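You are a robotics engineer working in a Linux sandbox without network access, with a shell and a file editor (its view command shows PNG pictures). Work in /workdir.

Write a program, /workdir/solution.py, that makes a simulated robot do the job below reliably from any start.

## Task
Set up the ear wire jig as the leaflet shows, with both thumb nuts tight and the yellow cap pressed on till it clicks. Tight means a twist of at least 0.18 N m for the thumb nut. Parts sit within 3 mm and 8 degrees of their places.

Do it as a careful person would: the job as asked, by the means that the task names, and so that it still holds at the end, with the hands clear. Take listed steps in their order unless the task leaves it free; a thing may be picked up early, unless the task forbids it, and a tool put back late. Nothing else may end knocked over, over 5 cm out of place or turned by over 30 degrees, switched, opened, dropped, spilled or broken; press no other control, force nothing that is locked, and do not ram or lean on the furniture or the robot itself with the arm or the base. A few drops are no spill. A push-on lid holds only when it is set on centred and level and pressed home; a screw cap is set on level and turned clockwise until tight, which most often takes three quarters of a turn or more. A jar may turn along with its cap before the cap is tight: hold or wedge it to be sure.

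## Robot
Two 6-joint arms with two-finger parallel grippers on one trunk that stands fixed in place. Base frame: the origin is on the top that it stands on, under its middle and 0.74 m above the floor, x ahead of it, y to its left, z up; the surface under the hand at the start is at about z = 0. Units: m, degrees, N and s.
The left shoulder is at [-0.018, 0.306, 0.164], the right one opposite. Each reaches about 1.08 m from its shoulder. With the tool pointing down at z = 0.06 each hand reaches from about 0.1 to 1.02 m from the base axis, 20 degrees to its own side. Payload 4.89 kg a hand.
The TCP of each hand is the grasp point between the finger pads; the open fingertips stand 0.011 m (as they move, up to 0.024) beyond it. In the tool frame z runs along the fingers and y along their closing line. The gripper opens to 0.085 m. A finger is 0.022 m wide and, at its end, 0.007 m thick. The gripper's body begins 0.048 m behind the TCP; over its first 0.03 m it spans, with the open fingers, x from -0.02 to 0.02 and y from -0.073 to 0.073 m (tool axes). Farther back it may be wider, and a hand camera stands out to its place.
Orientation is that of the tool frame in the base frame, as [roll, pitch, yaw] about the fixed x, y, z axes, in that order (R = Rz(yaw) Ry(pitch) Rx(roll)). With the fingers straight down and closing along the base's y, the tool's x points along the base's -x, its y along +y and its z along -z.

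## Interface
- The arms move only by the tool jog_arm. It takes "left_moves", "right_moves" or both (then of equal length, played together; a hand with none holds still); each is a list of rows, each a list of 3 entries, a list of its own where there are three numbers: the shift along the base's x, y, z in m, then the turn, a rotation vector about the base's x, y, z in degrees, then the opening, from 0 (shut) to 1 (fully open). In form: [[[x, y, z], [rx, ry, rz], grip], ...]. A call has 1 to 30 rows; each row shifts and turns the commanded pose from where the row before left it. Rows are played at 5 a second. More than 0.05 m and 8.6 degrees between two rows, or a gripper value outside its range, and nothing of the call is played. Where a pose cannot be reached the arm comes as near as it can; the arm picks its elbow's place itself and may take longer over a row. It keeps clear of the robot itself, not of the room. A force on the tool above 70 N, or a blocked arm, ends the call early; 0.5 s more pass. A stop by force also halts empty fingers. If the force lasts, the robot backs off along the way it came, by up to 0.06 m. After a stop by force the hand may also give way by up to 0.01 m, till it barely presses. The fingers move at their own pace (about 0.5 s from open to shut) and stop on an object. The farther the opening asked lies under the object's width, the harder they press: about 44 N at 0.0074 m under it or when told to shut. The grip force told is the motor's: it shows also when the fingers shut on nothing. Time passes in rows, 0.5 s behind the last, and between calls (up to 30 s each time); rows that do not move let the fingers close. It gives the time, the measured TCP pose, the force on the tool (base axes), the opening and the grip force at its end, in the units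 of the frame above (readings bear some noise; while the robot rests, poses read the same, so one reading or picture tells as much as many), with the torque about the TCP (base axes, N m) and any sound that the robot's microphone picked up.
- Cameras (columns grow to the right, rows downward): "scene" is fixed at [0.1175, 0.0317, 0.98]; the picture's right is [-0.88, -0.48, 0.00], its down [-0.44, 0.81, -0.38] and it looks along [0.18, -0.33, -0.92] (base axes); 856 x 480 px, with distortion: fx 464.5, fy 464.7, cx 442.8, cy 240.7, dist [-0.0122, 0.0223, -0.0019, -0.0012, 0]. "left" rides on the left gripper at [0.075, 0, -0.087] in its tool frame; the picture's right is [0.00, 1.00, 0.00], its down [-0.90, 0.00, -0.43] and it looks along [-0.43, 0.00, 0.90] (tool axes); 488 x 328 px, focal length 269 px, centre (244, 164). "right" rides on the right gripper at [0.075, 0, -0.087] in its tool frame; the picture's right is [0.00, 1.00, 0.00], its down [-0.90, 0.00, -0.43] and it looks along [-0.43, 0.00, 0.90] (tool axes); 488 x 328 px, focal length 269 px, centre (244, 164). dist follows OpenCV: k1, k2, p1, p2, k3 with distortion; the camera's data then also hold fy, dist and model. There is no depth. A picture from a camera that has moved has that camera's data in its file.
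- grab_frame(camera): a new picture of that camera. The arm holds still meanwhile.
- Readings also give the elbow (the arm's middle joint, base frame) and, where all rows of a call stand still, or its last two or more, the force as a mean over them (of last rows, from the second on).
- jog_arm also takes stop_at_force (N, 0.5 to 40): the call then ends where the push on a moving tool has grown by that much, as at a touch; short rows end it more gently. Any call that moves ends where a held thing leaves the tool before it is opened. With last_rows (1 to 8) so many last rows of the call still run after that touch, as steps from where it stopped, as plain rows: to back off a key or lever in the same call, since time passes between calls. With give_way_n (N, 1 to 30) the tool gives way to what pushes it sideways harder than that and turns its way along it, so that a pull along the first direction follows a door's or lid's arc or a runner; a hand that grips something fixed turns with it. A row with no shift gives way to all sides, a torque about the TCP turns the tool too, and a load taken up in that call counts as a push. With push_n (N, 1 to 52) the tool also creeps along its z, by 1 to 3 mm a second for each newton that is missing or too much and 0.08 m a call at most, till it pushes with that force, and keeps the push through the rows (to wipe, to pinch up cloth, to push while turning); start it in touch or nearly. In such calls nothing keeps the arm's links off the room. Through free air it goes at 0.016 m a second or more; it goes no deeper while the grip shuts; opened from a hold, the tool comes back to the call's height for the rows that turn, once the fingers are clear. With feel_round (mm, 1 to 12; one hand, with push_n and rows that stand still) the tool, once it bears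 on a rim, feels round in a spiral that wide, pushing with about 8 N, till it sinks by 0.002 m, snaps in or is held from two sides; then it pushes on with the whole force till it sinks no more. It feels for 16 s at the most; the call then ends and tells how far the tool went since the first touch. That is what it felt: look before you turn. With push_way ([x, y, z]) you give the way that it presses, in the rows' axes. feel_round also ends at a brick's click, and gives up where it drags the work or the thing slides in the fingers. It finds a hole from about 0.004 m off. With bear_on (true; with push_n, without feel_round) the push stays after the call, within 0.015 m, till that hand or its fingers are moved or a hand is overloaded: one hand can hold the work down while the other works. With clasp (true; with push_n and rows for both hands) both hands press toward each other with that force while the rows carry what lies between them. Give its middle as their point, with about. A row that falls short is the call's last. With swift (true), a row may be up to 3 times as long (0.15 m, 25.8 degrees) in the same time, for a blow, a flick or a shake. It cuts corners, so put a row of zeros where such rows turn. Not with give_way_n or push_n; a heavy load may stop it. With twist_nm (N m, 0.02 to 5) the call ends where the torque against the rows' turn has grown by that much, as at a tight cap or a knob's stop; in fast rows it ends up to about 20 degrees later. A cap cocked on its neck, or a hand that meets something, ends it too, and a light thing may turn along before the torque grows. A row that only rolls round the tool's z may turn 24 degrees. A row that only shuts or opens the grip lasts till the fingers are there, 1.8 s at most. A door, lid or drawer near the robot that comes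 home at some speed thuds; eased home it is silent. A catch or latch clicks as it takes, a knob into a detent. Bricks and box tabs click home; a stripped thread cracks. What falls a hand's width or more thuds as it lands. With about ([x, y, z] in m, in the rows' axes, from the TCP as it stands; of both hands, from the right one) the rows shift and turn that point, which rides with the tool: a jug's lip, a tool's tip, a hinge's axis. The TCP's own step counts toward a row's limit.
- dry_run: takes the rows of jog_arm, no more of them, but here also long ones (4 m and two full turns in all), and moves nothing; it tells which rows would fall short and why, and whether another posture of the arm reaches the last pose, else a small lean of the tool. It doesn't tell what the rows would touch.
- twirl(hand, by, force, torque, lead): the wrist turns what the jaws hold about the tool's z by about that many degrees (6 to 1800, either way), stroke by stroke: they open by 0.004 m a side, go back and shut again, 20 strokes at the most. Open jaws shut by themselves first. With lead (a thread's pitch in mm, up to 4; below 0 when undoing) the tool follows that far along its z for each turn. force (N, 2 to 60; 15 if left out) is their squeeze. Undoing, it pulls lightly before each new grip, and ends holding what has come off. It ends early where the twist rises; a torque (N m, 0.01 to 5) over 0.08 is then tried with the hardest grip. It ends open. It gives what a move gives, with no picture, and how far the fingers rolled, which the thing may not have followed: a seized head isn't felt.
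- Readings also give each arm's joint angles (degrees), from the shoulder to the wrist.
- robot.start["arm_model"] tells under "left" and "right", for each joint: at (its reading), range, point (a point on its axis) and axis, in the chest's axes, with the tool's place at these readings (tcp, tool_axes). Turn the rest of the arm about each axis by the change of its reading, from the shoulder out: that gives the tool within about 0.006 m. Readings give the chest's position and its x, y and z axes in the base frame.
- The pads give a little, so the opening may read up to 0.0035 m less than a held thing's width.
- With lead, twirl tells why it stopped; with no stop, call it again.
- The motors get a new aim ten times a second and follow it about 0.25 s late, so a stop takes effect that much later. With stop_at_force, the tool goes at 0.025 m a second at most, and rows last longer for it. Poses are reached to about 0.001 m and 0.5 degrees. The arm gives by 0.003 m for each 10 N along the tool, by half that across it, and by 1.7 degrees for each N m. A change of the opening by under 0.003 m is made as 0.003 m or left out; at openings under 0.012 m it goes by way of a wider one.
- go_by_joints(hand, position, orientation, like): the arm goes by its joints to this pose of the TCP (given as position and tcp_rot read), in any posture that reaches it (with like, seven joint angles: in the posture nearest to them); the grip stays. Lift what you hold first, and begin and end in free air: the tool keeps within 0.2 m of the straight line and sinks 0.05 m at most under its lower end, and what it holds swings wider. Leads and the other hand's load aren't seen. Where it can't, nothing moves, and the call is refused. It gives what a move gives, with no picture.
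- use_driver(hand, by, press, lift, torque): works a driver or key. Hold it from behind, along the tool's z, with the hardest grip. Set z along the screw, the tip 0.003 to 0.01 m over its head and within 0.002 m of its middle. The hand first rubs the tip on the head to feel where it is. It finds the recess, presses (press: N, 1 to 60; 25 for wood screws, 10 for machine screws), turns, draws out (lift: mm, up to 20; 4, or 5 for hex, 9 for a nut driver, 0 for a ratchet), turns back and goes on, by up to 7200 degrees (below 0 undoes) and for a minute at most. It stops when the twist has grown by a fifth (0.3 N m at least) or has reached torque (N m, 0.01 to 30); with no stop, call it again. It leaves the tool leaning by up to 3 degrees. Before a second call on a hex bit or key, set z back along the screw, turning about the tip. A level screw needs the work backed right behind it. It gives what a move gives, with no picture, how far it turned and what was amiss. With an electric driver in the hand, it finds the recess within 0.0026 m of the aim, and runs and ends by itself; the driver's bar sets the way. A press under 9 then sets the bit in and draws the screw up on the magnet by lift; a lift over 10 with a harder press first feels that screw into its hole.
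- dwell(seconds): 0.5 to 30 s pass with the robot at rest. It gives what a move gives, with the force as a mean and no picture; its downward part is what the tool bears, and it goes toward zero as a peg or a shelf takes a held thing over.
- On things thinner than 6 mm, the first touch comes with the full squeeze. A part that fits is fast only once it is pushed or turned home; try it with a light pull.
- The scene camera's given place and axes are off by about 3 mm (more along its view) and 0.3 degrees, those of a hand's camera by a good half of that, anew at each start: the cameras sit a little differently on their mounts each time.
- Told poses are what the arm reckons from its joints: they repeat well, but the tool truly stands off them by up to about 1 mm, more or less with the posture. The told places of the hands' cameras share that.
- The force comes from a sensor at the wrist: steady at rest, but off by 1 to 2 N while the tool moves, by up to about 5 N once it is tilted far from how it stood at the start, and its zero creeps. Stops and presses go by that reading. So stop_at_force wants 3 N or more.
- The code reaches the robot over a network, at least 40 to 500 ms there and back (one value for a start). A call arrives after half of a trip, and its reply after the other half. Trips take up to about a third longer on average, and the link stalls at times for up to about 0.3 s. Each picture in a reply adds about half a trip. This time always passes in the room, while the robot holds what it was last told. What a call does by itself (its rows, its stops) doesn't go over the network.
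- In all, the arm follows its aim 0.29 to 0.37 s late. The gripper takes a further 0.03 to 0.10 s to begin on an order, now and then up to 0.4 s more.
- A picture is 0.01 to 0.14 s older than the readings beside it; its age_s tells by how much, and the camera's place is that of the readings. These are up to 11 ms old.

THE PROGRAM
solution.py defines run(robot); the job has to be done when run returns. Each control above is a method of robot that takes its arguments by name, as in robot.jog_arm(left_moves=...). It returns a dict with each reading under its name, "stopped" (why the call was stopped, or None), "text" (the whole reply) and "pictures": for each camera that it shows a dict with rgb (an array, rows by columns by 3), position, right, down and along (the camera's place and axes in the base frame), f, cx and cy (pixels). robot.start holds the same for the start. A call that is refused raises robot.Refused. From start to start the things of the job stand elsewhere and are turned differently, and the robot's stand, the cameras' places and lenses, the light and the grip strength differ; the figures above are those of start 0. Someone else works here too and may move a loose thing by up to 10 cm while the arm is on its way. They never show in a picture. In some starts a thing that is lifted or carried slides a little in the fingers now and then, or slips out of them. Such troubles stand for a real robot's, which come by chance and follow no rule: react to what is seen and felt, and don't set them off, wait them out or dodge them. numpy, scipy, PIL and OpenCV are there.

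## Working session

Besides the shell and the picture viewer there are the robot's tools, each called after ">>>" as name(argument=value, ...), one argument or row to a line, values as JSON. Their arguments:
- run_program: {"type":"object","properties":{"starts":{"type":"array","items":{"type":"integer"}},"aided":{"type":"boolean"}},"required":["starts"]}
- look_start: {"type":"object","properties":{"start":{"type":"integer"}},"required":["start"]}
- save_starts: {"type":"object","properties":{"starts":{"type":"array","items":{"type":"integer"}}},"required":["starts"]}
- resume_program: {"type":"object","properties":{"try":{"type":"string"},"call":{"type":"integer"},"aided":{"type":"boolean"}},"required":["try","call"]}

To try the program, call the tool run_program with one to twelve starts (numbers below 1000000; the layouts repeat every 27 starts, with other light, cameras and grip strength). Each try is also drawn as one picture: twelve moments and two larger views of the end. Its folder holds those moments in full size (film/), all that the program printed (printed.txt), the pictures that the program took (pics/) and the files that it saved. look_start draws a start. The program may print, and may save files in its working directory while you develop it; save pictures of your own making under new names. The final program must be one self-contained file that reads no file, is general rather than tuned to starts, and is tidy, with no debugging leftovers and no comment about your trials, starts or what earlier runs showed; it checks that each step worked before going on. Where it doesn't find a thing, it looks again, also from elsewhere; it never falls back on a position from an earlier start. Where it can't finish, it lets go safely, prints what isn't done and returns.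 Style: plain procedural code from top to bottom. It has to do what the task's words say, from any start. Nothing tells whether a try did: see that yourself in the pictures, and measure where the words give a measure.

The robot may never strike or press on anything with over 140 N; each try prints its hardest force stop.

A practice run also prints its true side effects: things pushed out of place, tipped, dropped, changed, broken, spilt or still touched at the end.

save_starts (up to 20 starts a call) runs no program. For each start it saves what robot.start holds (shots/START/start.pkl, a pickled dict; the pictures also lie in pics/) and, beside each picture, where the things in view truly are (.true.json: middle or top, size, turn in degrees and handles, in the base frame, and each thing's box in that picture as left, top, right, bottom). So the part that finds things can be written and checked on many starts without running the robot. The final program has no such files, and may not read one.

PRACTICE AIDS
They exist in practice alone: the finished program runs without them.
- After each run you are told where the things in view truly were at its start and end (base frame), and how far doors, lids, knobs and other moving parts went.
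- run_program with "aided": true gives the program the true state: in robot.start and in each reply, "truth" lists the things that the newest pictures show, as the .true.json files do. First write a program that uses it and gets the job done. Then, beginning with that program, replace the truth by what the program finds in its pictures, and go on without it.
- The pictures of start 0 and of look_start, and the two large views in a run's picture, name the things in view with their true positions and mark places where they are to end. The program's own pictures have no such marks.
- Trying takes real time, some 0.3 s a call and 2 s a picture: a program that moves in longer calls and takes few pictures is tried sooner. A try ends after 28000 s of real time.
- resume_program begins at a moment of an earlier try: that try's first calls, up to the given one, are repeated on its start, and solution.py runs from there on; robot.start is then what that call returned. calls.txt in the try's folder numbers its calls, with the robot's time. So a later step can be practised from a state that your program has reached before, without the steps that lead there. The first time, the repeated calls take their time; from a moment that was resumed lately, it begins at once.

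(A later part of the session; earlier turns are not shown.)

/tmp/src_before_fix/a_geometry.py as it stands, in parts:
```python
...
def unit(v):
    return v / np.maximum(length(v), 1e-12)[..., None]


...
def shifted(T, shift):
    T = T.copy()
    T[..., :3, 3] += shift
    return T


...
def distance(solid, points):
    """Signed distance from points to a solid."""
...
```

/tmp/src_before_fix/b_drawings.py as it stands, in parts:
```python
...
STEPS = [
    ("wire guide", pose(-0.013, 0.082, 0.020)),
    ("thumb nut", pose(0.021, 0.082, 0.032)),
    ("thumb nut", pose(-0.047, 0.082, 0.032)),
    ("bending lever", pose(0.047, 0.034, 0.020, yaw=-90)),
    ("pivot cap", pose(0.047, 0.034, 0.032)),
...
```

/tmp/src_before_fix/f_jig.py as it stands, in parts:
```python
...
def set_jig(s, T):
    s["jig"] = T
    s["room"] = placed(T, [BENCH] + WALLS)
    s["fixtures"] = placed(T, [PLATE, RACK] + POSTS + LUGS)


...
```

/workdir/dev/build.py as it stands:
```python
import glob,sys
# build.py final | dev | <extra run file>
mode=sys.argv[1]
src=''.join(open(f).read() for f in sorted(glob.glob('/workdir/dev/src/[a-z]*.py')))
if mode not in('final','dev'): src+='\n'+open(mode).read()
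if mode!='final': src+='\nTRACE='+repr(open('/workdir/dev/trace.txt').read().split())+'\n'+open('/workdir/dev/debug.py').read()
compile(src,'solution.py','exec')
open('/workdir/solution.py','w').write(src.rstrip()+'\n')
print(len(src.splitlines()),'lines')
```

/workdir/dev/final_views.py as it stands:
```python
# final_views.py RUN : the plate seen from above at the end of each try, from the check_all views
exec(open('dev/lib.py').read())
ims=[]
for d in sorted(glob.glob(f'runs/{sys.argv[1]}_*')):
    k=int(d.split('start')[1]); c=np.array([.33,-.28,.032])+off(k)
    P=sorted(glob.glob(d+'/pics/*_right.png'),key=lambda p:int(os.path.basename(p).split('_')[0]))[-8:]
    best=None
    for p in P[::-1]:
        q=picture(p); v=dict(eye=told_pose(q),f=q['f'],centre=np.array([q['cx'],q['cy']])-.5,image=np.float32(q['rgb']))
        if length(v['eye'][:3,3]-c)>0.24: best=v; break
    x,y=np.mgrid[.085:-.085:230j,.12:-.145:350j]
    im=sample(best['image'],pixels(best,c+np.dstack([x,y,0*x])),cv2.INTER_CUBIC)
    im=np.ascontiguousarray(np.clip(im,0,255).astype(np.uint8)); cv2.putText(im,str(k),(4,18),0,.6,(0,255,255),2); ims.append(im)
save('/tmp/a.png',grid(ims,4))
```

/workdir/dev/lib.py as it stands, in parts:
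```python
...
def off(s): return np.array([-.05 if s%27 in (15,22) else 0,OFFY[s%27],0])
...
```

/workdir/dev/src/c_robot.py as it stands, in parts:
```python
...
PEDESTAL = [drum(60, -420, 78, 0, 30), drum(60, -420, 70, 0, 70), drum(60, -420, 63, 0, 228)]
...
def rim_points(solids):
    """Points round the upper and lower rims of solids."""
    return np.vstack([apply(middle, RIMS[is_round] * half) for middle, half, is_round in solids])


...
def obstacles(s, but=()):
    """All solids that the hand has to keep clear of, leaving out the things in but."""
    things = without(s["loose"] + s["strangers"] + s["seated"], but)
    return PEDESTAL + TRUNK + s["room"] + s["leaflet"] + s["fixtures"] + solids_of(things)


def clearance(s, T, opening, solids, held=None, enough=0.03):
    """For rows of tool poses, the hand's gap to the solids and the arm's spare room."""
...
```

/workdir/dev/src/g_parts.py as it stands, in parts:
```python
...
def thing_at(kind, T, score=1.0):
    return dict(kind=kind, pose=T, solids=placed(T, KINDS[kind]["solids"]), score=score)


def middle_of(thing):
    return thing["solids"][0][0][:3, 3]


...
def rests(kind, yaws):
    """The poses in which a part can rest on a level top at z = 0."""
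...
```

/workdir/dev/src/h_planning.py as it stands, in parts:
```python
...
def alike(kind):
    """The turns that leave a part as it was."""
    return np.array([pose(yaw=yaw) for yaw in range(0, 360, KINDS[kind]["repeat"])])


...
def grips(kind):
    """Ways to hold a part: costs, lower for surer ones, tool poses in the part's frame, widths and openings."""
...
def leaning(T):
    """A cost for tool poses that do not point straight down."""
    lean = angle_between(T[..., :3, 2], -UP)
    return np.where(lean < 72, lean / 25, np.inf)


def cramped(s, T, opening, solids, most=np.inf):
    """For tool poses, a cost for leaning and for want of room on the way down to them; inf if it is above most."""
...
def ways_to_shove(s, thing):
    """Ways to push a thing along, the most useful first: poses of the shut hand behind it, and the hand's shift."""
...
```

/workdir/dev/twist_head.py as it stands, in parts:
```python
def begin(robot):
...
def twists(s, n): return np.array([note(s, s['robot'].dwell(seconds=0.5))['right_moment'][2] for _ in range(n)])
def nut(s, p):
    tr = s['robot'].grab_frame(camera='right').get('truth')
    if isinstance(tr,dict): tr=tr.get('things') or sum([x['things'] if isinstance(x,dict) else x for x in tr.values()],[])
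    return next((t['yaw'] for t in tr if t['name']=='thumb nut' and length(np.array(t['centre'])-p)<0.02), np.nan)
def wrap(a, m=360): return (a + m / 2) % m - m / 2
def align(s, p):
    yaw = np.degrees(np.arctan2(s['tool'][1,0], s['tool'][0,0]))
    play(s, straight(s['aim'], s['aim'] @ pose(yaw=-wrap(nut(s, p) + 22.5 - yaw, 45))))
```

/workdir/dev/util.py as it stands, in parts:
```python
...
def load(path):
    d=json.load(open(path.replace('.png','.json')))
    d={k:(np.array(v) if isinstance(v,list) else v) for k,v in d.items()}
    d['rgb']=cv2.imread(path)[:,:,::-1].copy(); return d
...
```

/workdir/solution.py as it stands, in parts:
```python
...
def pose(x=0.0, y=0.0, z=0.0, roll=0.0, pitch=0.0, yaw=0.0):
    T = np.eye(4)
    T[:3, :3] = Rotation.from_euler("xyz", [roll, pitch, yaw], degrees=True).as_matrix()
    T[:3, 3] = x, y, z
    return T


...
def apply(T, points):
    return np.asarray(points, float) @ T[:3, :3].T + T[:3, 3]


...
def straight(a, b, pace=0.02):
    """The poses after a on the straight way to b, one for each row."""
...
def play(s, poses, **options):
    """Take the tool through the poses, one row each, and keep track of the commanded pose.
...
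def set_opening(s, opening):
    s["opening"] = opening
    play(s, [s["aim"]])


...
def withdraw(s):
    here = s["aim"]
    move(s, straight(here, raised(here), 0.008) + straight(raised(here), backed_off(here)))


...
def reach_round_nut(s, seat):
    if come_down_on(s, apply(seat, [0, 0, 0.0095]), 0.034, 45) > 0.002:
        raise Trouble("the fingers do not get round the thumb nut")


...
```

View /tmp/b.png

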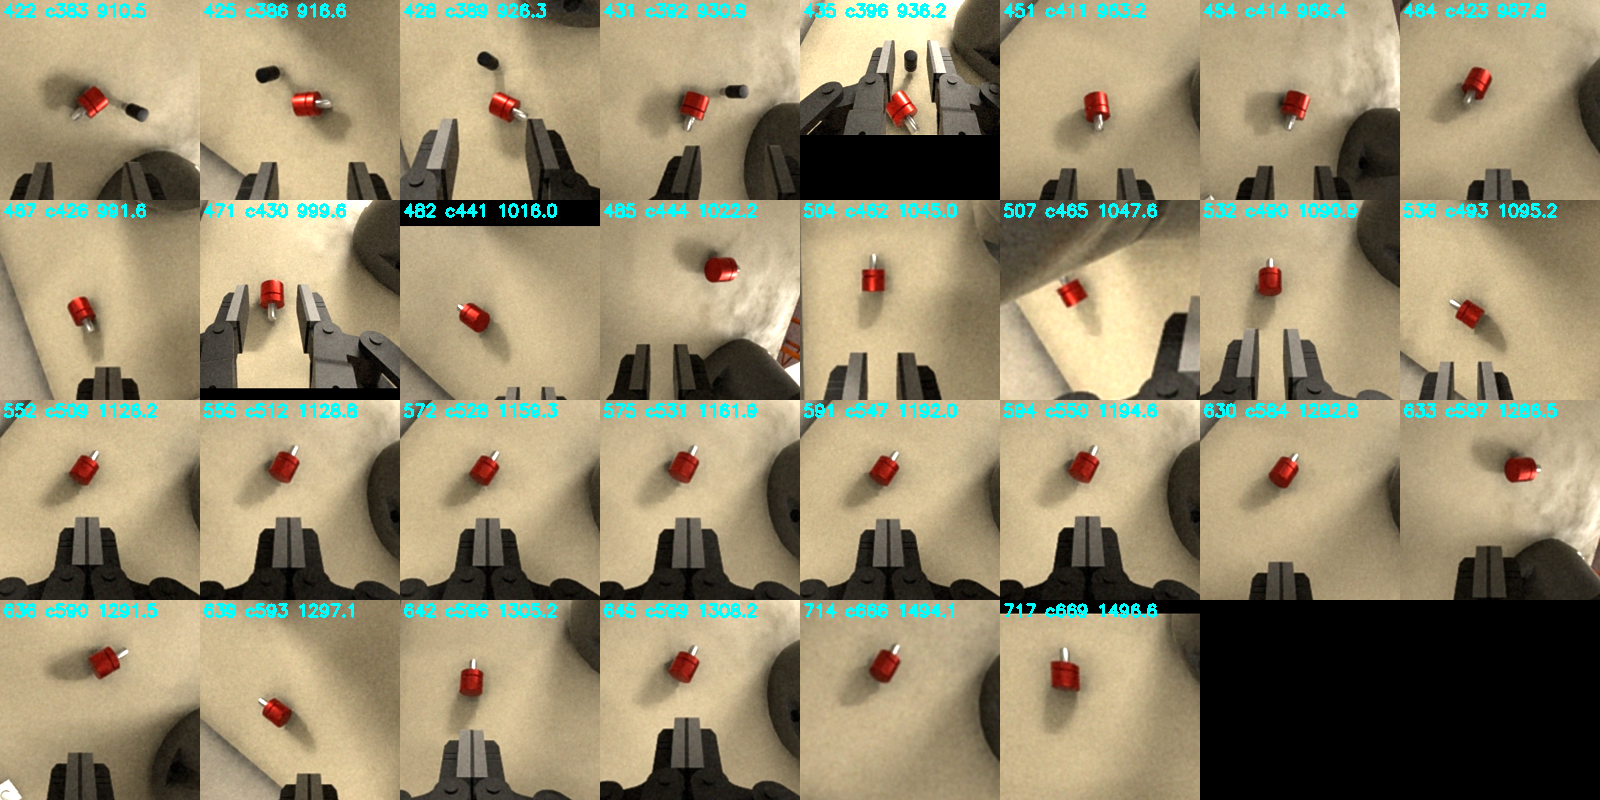

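```bash
cd /workdir && nproc; cat > dev/t_corner.py <<'E'
import os; os.environ['OMP_NUM_THREADS']=os.environ['OPENBLAS_NUM_THREADS']='1'
exec(open('dev/lib.py').read())
import multiprocessing as mp
s=pickle.load(open('/tmp/s228.pkl','rb')); s['loose']=[]; s['strangers']=[]
k=int(sys.argv[1]); set_jig(s,shifted(s['jig'],off(k))); s['seated']=[thing_at(kind,s['jig']@T) for kind,T in STEPS[:6]]
kind='small former'; so=obstacles(s)
def one(a):
    x,y=a; rng=np.random.default_rng(int(abs(x*1e3*777+y*1e3)))
    T=rests(kind,[rng.uniform(0,360)])[2]; th=thing_at(kind,T); T=shifted(T,(np.array([x,y,0])-middle_of(th))*[1,1,0]); th=thing_at(kind,T)
    if min(distance(o,rim_points(th['solids'])).min() for o in PEDESTAL+s['fixtures'][:2]+s['room'][1:])<0: return '#'
    costs,in_part,widths,openings=grips(kind); sel=(np.abs(openings-.027)<1e-4)
    P=(T@alike(kind)@in_part[sel][:,None]).reshape(-1,4,4); P=P[np.isfinite(leaning(P))]
    h,a=clearance(s,P,.027,so,enough=.006); P=P[(h>.0012)&(a>-.003)]
    if len(P) and np.isfinite(cramped(s,P,.027,so)).any(): return '.'
    if any(len(p) and np.isfinite(cramped(s,p,0,so)).any() for p,_ in ways_to_shove(s,th)): return 's'
    if len(P):
        for d in (.03,.06):
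            if np.isfinite(cramped(s,shifted(P,-d*unit(P[:,:3,2]*[1,1,0])),.027,so)).any(): return 'N'
    return 'X'
xs=np.arange(.24,-.03,-.015); ys=np.arange(-.25,-.685+off(k)[1],-.015)
with mp.Pool(int(os.popen('nproc').read())) as p: R=p.map(one,list(itertools.product(xs,ys)),4)
print('y from',ys[0],'to',ys[-1])
for i,x in enumerate(xs): print('%6.3f'%x,' '.join(R[i*len(ys):(i+1)*len(ys)]))
E
time python dev/t_corner.py 0
```

```text
2
y from -0.25 to -0.6850000000000004
 0.240 s . s s s # # # s # . . s . . . . s s s . s . s s s . . s #
 0.225 . . . . . . . . . . . . . . . s s . s s . s s s s s s s . s
 0.210 . . . . . . . s . . . s . . . . . s s s . s s s s . s s s X
 0.195 . . . . . . . . . . . s s . s . . s . s s s s . s s s s s X
 0.180 . . . . . . . . . s . s s s s s s s s s s s s s . . . X X X
 0.165 . . . . . . . . . s s . s s s s s s s s s . s s s X X s X X
 0.150 . . . . . . . . s s X # # s # s s s . s s s s X X N X X X X
 0.135 . . . . . s . # # # # # # # # # s . s X X X X X X X X X X X
 0.120 . . . . . . # # # # # # # # # # X X X X X X X X X X X X X #
 0.105 . . . s s . # # # # # # # # # # # X X X X X X X X X X X X X
 0.090 . . . . . s # # # # # # # # # # # # X X X X X X X X X X X X
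 0.075 . s s s s s # # # # # # # # # # # # # X X X X X X X X X X X
 0.060 . . s . s s # # # # # # # # # # # # # X X X X X X X X X X X
 0.045 s . . . . X # # # # # # # # # # # # X X X X X X X X X X X X
 0.030 . s s s . s # # # # # # # # # # # # X X X X X X X X X X X X
 0.015 . s . . s . # # # # # # # # # # # # X X X X X X X X X X X X
-0.000 . s s . s s s # # # # # # # # # # X X X X X X X X X X X X X
-0.015 s . s s s s . X # # # # # # # X X X X X X X X X X X X X X X
-0.030 s s . s s s s s X X X X # # X X X X X X X X X X X X X X X #
real	3m41.704s
user	3m32.453s
sys	0m9.237s
```

```bash
cd /workdir; cmp solution.py dev/solution_042.py && echo same; python dev/final_views.py 042
```

```text
same
```

View /tmp/a.png

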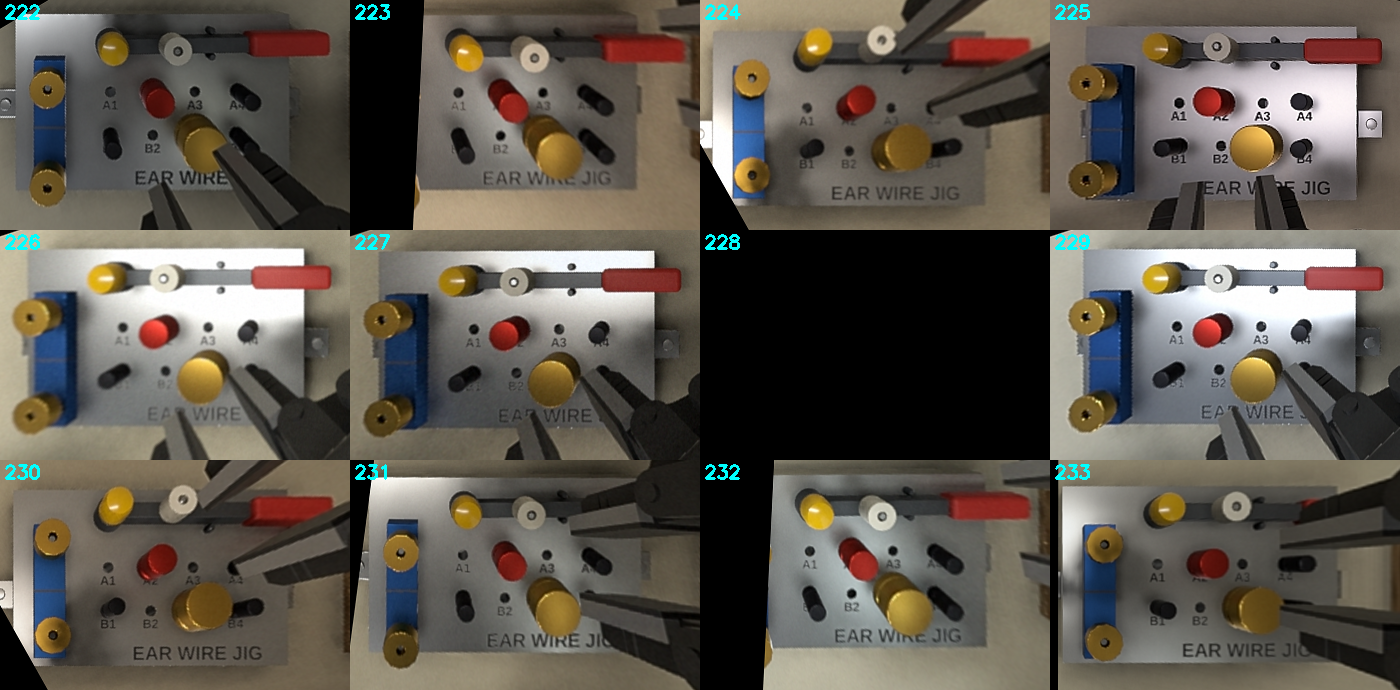

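```bash
cd /workdir; ls dev/twist*; cat dev/twist_head.py; for f in $(ls -t dev/twist_test*.py | head -1); do echo "== $f"; cat $f; done; for d in runs/03[3-6]_*; do echo $d; cat $d/printed.txt | cut -c1-200 | head -14; done; grep -n "twirl\|dwell" runs/042_start222/calls.txt | tr '\n' ';'; echo; grep -n "twirl\|dwell" runs/042_start231/calls.txt | tr '\n' ';'
```

```text
dev/twist_head.py
dev/twist_test.py
dev/twist_test2.py
dev/twist_test3.py
dev/twist_test4.py
dev/twist_test5.py
dev/twist_test6.py
dev/twist_test7.py
dev/twist_test8.py
def begin(robot):
    s = dict(robot=robot, room=[], leaflet=[], fixtures=[], loose=[], strangers=[], hunches=[], seated=[],
             barred=[], tried=[], held=None, clicked=False, opening=0.036, mount=np.eye(4), turns=itertools.count())
    note(s, robot.dwell(seconds=0.5)); s['aim'] = s['tool']
    s['camera'] = inverse(s['tool']) @ told_pose(robot.grab_frame(camera='right')['pictures']['right'])
    x, y = apply(s['tool'], [0, 0, 0.02])[:2]
    set_jig(s, pose(0.3302 + round((x - 0.283) / 0.05) * 0.05, -0.28 + round((y + 0.198) / 0.05) * 0.05))
    s['seated'] = [thing_at(k, s['jig'] @ T) for k, T in STEPS[:3]]
    set_opening(s, 0.036); withdraw(s); find_leaflet(s)
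    return s
def twists(s, n): return np.array([note(s, s['robot'].dwell(seconds=0.5))['right_moment'][2] for _ in range(n)])
def nut(s, p):
    tr = s['robot'].grab_frame(camera='right').get('truth')
    if isinstance(tr,dict): tr=tr.get('things') or sum([x['things'] if isinstance(x,dict) else x for x in tr.values()],[])
    return next((t['yaw'] for t in tr if t['name']=='thumb nut' and length(np.array(t['centre'])-p)<0.02), np.nan)
def wrap(a, m=360): return (a + m / 2) % m - m / 2
def align(s, p):
    yaw = np.degrees(np.arctan2(s['tool'][1,0], s['tool'][0,0]))
    play(s, straight(s['aim'], s['aim'] @ pose(yaw=-wrap(nut(s, p) + 22.5 - yaw, 45))))
== dev/twist_test8.py
def begin(robot):
    s = dict(robot=robot, room=[], leaflet=[], fixtures=[], loose=[], strangers=[], hunches=[], seated=[],
             barred=[], tried=[], held=None, clicked=False, opening=0.036, mount=np.eye(4), turns=itertools.count())
    note(s, robot.dwell(seconds=0.5)); s['aim'] = s['tool']
    s['camera'] = inverse(s['tool']) @ told_pose(robot.grab_frame(camera='right')['pictures']['right'])
    x, y = apply(s['tool'], [0, 0, 0.02])[:2]
    set_jig(s, pose(0.3302 + round((x - 0.283) / 0.05) * 0.05, -0.28 + round((y + 0.198) / 0.05) * 0.05))
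    s['seated'] = [thing_at(k, s['jig'] @ T) for k, T in STEPS[:3]]
    set_opening(s, 0.036); withdraw(s); find_leaflet(s)
    return s
def twists(s, n): return np.array([note(s, s['robot'].dwell(seconds=0.5))['right_moment'][2] for _ in range(n)])
def nut(s, p):
    tr = s['robot'].grab_frame(camera='right').get('truth')
    if isinstance(tr,dict): tr=tr.get('things') or sum([x['things'] if isinstance(x,dict) else x for x in tr.values()],[])
    return next((t['yaw'] for t in tr if t['name']=='thumb nut' and length(np.array(t['centre'])-p)<0.02), np.nan)
def wrap(a, m=360): return (a + m / 2) % m - m / 2
def align(s, p):
    yaw = np.degrees(np.arctan2(s['tool'][1,0], s['tool'][0,0]))
    play(s, straight(s['aim'], s['aim'] @ pose(yaw=-wrap(nut(s, p) + 22.5 - yaw, 45))))
def run(robot):
    s = begin(robot)
    for k in (1, 2):
        seat = s['jig'] @ STEPS[k][1]; p = apply(seat, [0, 0, 0.0095])
        come_down_on(s, p, 0.034, 45); y0 = nut(s, p); withdraw(s)
        for i in range(4):
            n0 = _D['n']
            tighten(s, seat)
            print('nut', k, wrap(y0 - nut(s, p)), 'calls', _D['n'] - n0)
            if i < 3:
                reach_round_nut(s, seat); play(s, straight(s['aim'], s['aim'] @ pose(yaw=15 * i))); set_opening(s, 0); play(s, straight(s['aim'], s['aim'] @ pose(yaw=-45 - 15 * i))); set_opening(s, 0.036); withdraw(s)
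runs/033_start149
nut 1 step 1 0.05: (-30,0) nut -10 hand -10 -2/6 | 0.1: (-30,-1) nut -8 hand -8 -1/6 | 0.14: (-30,1) nut -4 hand -4 5/13 | 0.18: (-31,0) nut -2 hand -2 -2/13 | 0.22: (-30,-1) nut -2 hand -1 -6/8 | 0.2
nut 1 step 3 0.05: (-30,-3) nut -11 hand -12 -0/2 | 0.1: (-30,-2) nut -6 hand -6 -2/8 | 0.14: (-30,-2) nut -4 hand -4 4/13 | 0.18: (-30,-1) nut -2 hand -2 -6/10 | 0.22: (-30,-2) nut -1 hand -1 -2/12 |
nut 2 step 2 0.05: (-30,-1) nut -18 hand -18 1/9 | 0.1: (-30,0) nut -14 hand -14 4/12 | 0.14: (-30,0) nut -13 hand -13 2/11 | 0.18: (-30,0) nut -10 hand -10 -4/6 | 0.22: (-30,-3) nut -8 hand -8 -2/9 |
runs/034_start160
nut 1 step 1 0.05: (-30,-1) nut -2 hand -2 -1/5 | 0.1: (-31,0) nut 2 hand 2 1/9 | 0.14: (-30,-1) nut 3 hand 3 -2/3 | 0.18: (-30,-2) nut 5 hand 5 3/10 | 0.22!: (-30,1) nut 7 hand 8 8/11 | 0.26!: (-30,-
nut 1 step 3 0.05: (-30,-5) nut -2 hand -3 -2/3 | 0.1: (-30,0) nut 2 hand 2 -2/1 | 0.14: (-29,0) nut 5 hand 4 -6/2 | 0.18: (-30,-4) nut 6 hand 6 1/6 | 0.22: (-30,-3) nut 7 hand 7 5/12 | 0.26: (-30,-4)
nut 2 step 2 0.05: (-29,-2) nut -15 hand -15 1/6 | 0.1: (-30,2) nut -10 hand -10 2/6 | 0.14: (-30,1) nut -8 hand -8 -1/4 | 0.18: (-30,1) nut -7 hand -7 -0/8 | 0.22: (-30,-1) nut -5 hand -4 4/10 | 0.26
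runs/035_start160
A thumb nut is tightened to 0.29 N m.
nut 1 11.0 calls 20
A thumb nut is tightened to 0.29 N m.
nut 1 11.0 calls 20
A thumb nut is tightened to 0.30 N m.
nut 1 11.0 calls 20
A thumb nut is tightened to 0.28 N m.
nut 1 11.0 calls 33
A thumb nut is tightened to 0.30 N m.
nut 2 -1.0 calls 20
A thumb nut is tightened to 0.30 N m.
nut 2 -2.0 calls 20
A thumb nut is tightened to 0.28 N m.
nut 2 -2.0 calls 33
runs/036_start149
A thumb nut is tightened to 0.40 N m.
nut 1 7.0 calls 20
A thumb nut is tightened to 0.40 N m.
nut 1 6.0 calls 20
A thumb nut is tightened to 0.40 N m.
nut 1 7.0 calls 20
A thumb nut is tightened to 0.40 N m.
nut 1 7.0 calls 20
A thumb nut is tightened to 0.40 N m.
nut 2 0.0 calls 20
A thumb nut is tightened to 0.40 N m.
nut 2 1.0 calls 20
A thumb nut is tightened to 0.40 N m.
nut 2 1.0 calls 20
1:1 1.1 s dwell;116:116 226.6 s twirl;122:122 288.0 s twirl;128:128 344.2 s twirl;134:134 353.4 s dwell;137:137 357.7 s dwell;138:138 358.8 s dwell;139:139 359.8 s dwell;140:140 360.9 s dwell;185:185 480.9 s twirl;191:191 542.6 s twirl;197:197 600.5 s twirl;203:203 609.7 s dwell;206:206 613.8 s dwell;207:207 614.9 s dwell;208:208 615.9 s dwell;209:209 617.0 s dwell;514:514 1051.7 s dwell;
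1:1 1.1 s dwell;117:117 245.2 s twirl;123:123 307.4 s twirl;129:129 364.8 s twirl;135:135 375.0 s dwell;138:138 379.7 s dwell;139:139 380.9 s dwell;140:140 382.2 s dwell;141:141 383.4 s dwell;186:186 517.3 s twirl;192:192 593.6 s twirl;198:198 668.7 s twirl;204:204 744.2 s twirl;210:210 818.2 s twirl;216:216 828.9 s dwell;219:219 833.5 s dwell;220:220 834.7 s dwell;221:221 836.0 s dwell;222:222 837.2 s dwell;551:551 1393.3 s dwell;
```

```bash
cd /workdir && sed 's/(x - 0.283)/(x - 0.351)/; s/STEPS\[:3\]/STEPS[:1]/' dev/twist_head.py > dev/twist_test9.py && cat >> dev/twist_test9.py <<'E'
def run(robot):
    s = begin(robot)
    seat = s['jig'] @ STEPS[1][1]; p = apply(seat, [0, 0, 0.0095])
    reach_round_nut(s, seat); y0 = nut(s, p); align(s, p); start = s['aim']
    print('yaw as left', y0)
    set_opening(s, 0)
    for torque in (0.05, 0.1, 0.14, 0.18, 0.22, 0.26):
        play(s, straight(s['aim'], start @ pose(yaw=-36)))
        twists(s, 3)
        r = play(s, [start @ pose(yaw=y) for y in range(-35, 20)], twist_nm=torque)
        print(torque, 'reached' if r['stopped'] else 'not reached', 'at', wrap(y0 - nut(s, p)), 'deg from where it was left')
    set_opening(s, .036); withdraw(s)
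E
python dev/build.py dev/twist_test9.py
```

```text
1975 lines
```

>>> resume_program(
  try="042_start222",
  call=143,
  aided=true,
)

```text
start 222: the program ran to its end; ended at 491 s after 56 calls; force stops 0; side effects: none; picture: runs/045_start222/film.png
truly, at the start (base frame, m): large former middle [0.463, -0.476, 0.017], turned 22.0 degrees; small former middle [0.486, -0.416, 0.017], turned -22.0 degrees; stop peg middle [0.42, -0.416, 0.017], turned 157.0 degrees; stop peg middle [0.307, -0.621, 0.017], turned 164.0 degrees; stop peg middle [0.239, -0.364, 0.017], turned -59.0 degrees; wire guide middle [0.35, 0.023, 0.006], turned -90.0 degrees; bending lever middle [0.452, -0.28, 0.013], turned 116.0 degrees; nylon roller middle [0.267, -0.057, 0.007], turned -100.0 degrees; thumb nut middle [0.116, -0.001, 0.008], turned 60.0 degrees; thumb nut middle [0.194, 0.087, 0.008], turned -1.0 degrees; pivot cap middle [0.472, -0.082, 0.008], turned 19.0 degrees; leaflet middle [0.621, -0.276, 0.133], turned -89.0 degrees; ladybird head middle [0.427, 0.125, 0.006], turned -90.0 degrees; ladybird eye middle [0.491, 0.106, 0.007], turned 90.0 degrees; right wing case middle [0.312, 0.137, 0.006], turned -90.0 degrees; ladybird eye middle [0.491, 0.156, 0.007], turned 90.0 degrees
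truly, at the end (base frame, m): large former middle [0.463, -0.476, 0.017], turned 22.0 degrees; small former middle [0.486, -0.416, 0.017], turned -22.0 degrees; stop peg middle [0.42, -0.416, 0.017], turned 157.0 degrees; stop peg middle [0.307, -0.621, 0.017], turned 164.0 degrees; stop peg middle [0.239, -0.364, 0.017], turned -59.0 degrees; wire guide middle [0.317, -0.198, 0.026], turned -90.0 degrees; bending lever middle [0.452, -0.28, 0.013], turned 116.0 degrees; nylon roller middle [0.267, -0.057, 0.007], turned -100.0 degrees; thumb nut middle [0.116, -0.001, 0.008], turned 60.0 degrees; thumb nut middle [0.351, -0.198, 0.04], turned -40.0 degrees; pivot cap middle [0.472, -0.082, 0.008], turned 19.0 degrees; leaflet middle [0.621, -0.276, 0.133], turned -89.0 degrees; ladybird head middle [0.427, 0.125, 0.006], turned -90.0 degrees; ladybird eye middle [0.491, 0.106, 0.007], turned 90.0 degrees; right wing case middle [0.312, 0.137, 0.006], turned -90.0 degrees; ladybird eye middle [0.491, 0.156, 0.007], turned 90.0 degrees
yaw as left -39.0
0.05 reached at -11.0 deg from where it was left
0.1 reached at -9.0 deg from where it was left
0.14 reached at -2.0 deg from where it was left
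0.18 not reached at 1.0 deg from where it was left
0.22 not reached at 1.0 deg from where it was left
0.26 not reached at 1.0 deg from where it was left
```

>>> resume_program(
  try="042_start231",
  call=144,
  aided=true,
)

```text
start 231: the program ran to its end; ended at 508 s after 54 calls; force stops 0; side effects: none; picture: runs/046_start231/film.png
truly, at the start (base frame, m): large former middle [0.365, -0.692, 0.017], turned 91.0 degrees; small former middle [0.173, -0.502, 0.017], turned -23.0 degrees; stop peg middle [0.437, -0.457, 0.017], turned 69.0 degrees; stop peg middle [0.436, -0.562, 0.017], turned 52.0 degrees; stop peg middle [0.361, -0.576, 0.006], turned 86.0 degrees; wire guide middle [0.235, -0.183, 0.006], turned -13.0 degrees; bending lever middle [0.391, -0.379, 0.013], turned -93.0 degrees; nylon roller middle [0.38, -0.174, 0.007], turned -129.0 degrees; thumb nut middle [0.319, -0.207, 0.008], turned 48.0 degrees; thumb nut middle [0.428, -0.19, 0.008], turned -161.0 degrees; pivot cap middle [0.131, -0.262, 0.008], turned -55.0 degrees; ladybird eye middle [0.441, 0.006, 0.007], turned 90.0 degrees; leaflet middle [0.568, -0.306, 0.133], turned -88.0 degrees; ladybird head middle [0.377, 0.025, 0.006], turned -90.0 degrees; ladybird eye middle [0.441, 0.056, 0.007], turned 90.0 degrees; ladybird spot middle [0.441, 0.108, 0.007], turned 90.0 degrees
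truly, at the end (base frame, m): large former middle [0.365, -0.692, 0.017], turned 91.0 degrees; stop peg middle [0.437, -0.457, 0.017], turned 69.0 degrees; stop peg middle [0.436, -0.562, 0.017], turned 52.0 degrees; stop peg middle [0.361, -0.576, 0.006], turned 86.0 degrees; wire guide middle [0.267, -0.298, 0.026], turned -90.0 degrees; bending lever middle [0.391, -0.379, 0.013], turned -93.0 degrees; nylon roller middle [0.38, -0.174, 0.007], turned -129.0 degrees; thumb nut middle [0.319, -0.207, 0.008], turned 48.0 degrees; thumb nut middle [0.301, -0.298, 0.04], turned -169.0 degrees; leaflet middle [0.568, -0.306, 0.133], turned -88.0 degrees; ladybird head middle [0.377, 0.025, 0.006], turned -90.0 degrees; ladybird eye middle [0.441, 0.006, 0.007], turned 90.0 degrees; ladybird eye middle [0.441, 0.056, 0.007], turned 90.0 degrees; leaflet middle [0.58, 0.33, 0.133], turned -90.0 degrees; ladybird spot middle [0.441, 0.108, 0.007], turned 90.0 degrees; ladybird collar middle [0.376, 0.13, 0.006], turned -90.0 degrees
yaw as left -166.0
0.05 reached at -14.0 deg from where it was left
0.1 reached at -12.0 deg from where it was left
0.14 reached at -9.0 deg from where it was left
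0.18 reached at -7.0 deg from where it was left
0.22 reached at -2.0 deg from where it was left
0.26 not reached at 3.0 deg from where it was left
```

```bash
cd /workdir && python dev/build.py final && cmp solution.py dev/solution_042.py; wc -l solution.py; ls dev dev/src
```

```text
1881 lines
1881 solution.py
run 021 (aided 103,110,111,149,151,152,153,156,159,160): 10/10 seated with the askew/clear_away code
calibration fit had local minima when the mount is far off (021/152) -> best_mount multi-start. dev/cal_check.py lists jig errors per run
added shove/ways_to_shove, handiness, s[tried]; dev/stress.py = full job with injected drops (build.py dev/stress.py)
run 023 (stress, aided 162,164,170,172,175,177,181,184): 6/8; 177 and 181 failed at dropped large former
far wall is at jig x=415 (fixed); relocate(); shove at two heights. Next: stress batch 024, then tidy + final unaided
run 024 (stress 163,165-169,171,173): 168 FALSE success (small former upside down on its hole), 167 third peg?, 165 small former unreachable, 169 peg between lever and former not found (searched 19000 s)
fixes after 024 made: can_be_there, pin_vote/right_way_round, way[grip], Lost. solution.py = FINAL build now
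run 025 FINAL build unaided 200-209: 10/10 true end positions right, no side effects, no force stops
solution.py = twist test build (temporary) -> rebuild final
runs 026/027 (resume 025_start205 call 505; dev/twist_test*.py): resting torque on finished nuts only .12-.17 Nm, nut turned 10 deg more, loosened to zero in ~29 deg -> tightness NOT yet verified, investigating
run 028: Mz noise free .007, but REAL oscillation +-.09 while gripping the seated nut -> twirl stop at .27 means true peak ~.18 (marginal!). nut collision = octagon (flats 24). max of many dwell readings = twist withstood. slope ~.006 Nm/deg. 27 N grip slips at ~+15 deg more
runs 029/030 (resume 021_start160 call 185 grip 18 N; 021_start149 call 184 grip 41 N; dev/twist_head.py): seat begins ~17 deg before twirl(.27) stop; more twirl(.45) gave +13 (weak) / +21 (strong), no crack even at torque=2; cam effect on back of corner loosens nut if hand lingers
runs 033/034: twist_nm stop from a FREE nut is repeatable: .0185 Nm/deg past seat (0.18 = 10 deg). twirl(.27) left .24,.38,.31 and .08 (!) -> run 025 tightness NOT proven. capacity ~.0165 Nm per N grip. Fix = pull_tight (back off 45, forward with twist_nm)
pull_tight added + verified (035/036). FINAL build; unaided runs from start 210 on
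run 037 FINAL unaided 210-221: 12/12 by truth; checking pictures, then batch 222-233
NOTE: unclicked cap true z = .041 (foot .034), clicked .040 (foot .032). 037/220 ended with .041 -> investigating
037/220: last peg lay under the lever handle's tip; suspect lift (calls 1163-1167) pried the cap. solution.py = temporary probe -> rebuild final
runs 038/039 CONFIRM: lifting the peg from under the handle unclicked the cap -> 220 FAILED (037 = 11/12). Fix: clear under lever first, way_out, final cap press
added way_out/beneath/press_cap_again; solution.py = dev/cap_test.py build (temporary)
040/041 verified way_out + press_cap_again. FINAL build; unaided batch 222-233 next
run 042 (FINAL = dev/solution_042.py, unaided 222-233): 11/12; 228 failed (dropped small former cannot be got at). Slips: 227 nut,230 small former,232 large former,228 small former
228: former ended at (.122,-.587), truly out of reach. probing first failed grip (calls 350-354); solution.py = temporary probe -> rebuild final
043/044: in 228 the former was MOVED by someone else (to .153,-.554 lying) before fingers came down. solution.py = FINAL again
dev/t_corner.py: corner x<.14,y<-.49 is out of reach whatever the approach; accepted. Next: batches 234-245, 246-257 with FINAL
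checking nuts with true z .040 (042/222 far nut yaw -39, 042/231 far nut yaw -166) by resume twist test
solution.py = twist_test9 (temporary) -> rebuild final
dev:
base.py
build.py
c.sh
cal19.npy
cal_check.py
cap_height.py
cap_test.py
close.sh
collect.py
debug.py
det
drops.py
dry.py
ed.py
edge.py
ends.py
fake.py
final_views.py
lib.py
m1.png
m2.png
meas1.py
meas2.py
meas3.py
meas4.py
mk_truth.py
mkdrops.py
mont.py
names.py
only_cal.py
peek.py
plan.sh
probe.py
show.py
solution_025.py
solution_037.py
solution_042.py
src
src_024
stats.py
stress.py
sum.py
t_cal.py
t_cal2.py
t_close.py
t_corner.py
t_drops.py
t_empty.py
t_hold.py
t_hold2.py
t_invert.py
t_pinvote.py
t_plan.py
t_reach.py
t_survey.py
tab.py
trace.txt
truth27.pkl
twist_head.py
twist_test.py
twist_test2.py
twist_test3.py
twist_test4.py
twist_test5.py
twist_test6.py
twist_test7.py
twist_test8.py
twist_test9.py
util.py
window.py
x.png

dev/src:
a_geometry.py
b_drawings.py
c_robot.py
d_motion.py
e_camera.py
f_jig.py
g_parts.py
h_planning.py
i_handling.py
z_run.py
```

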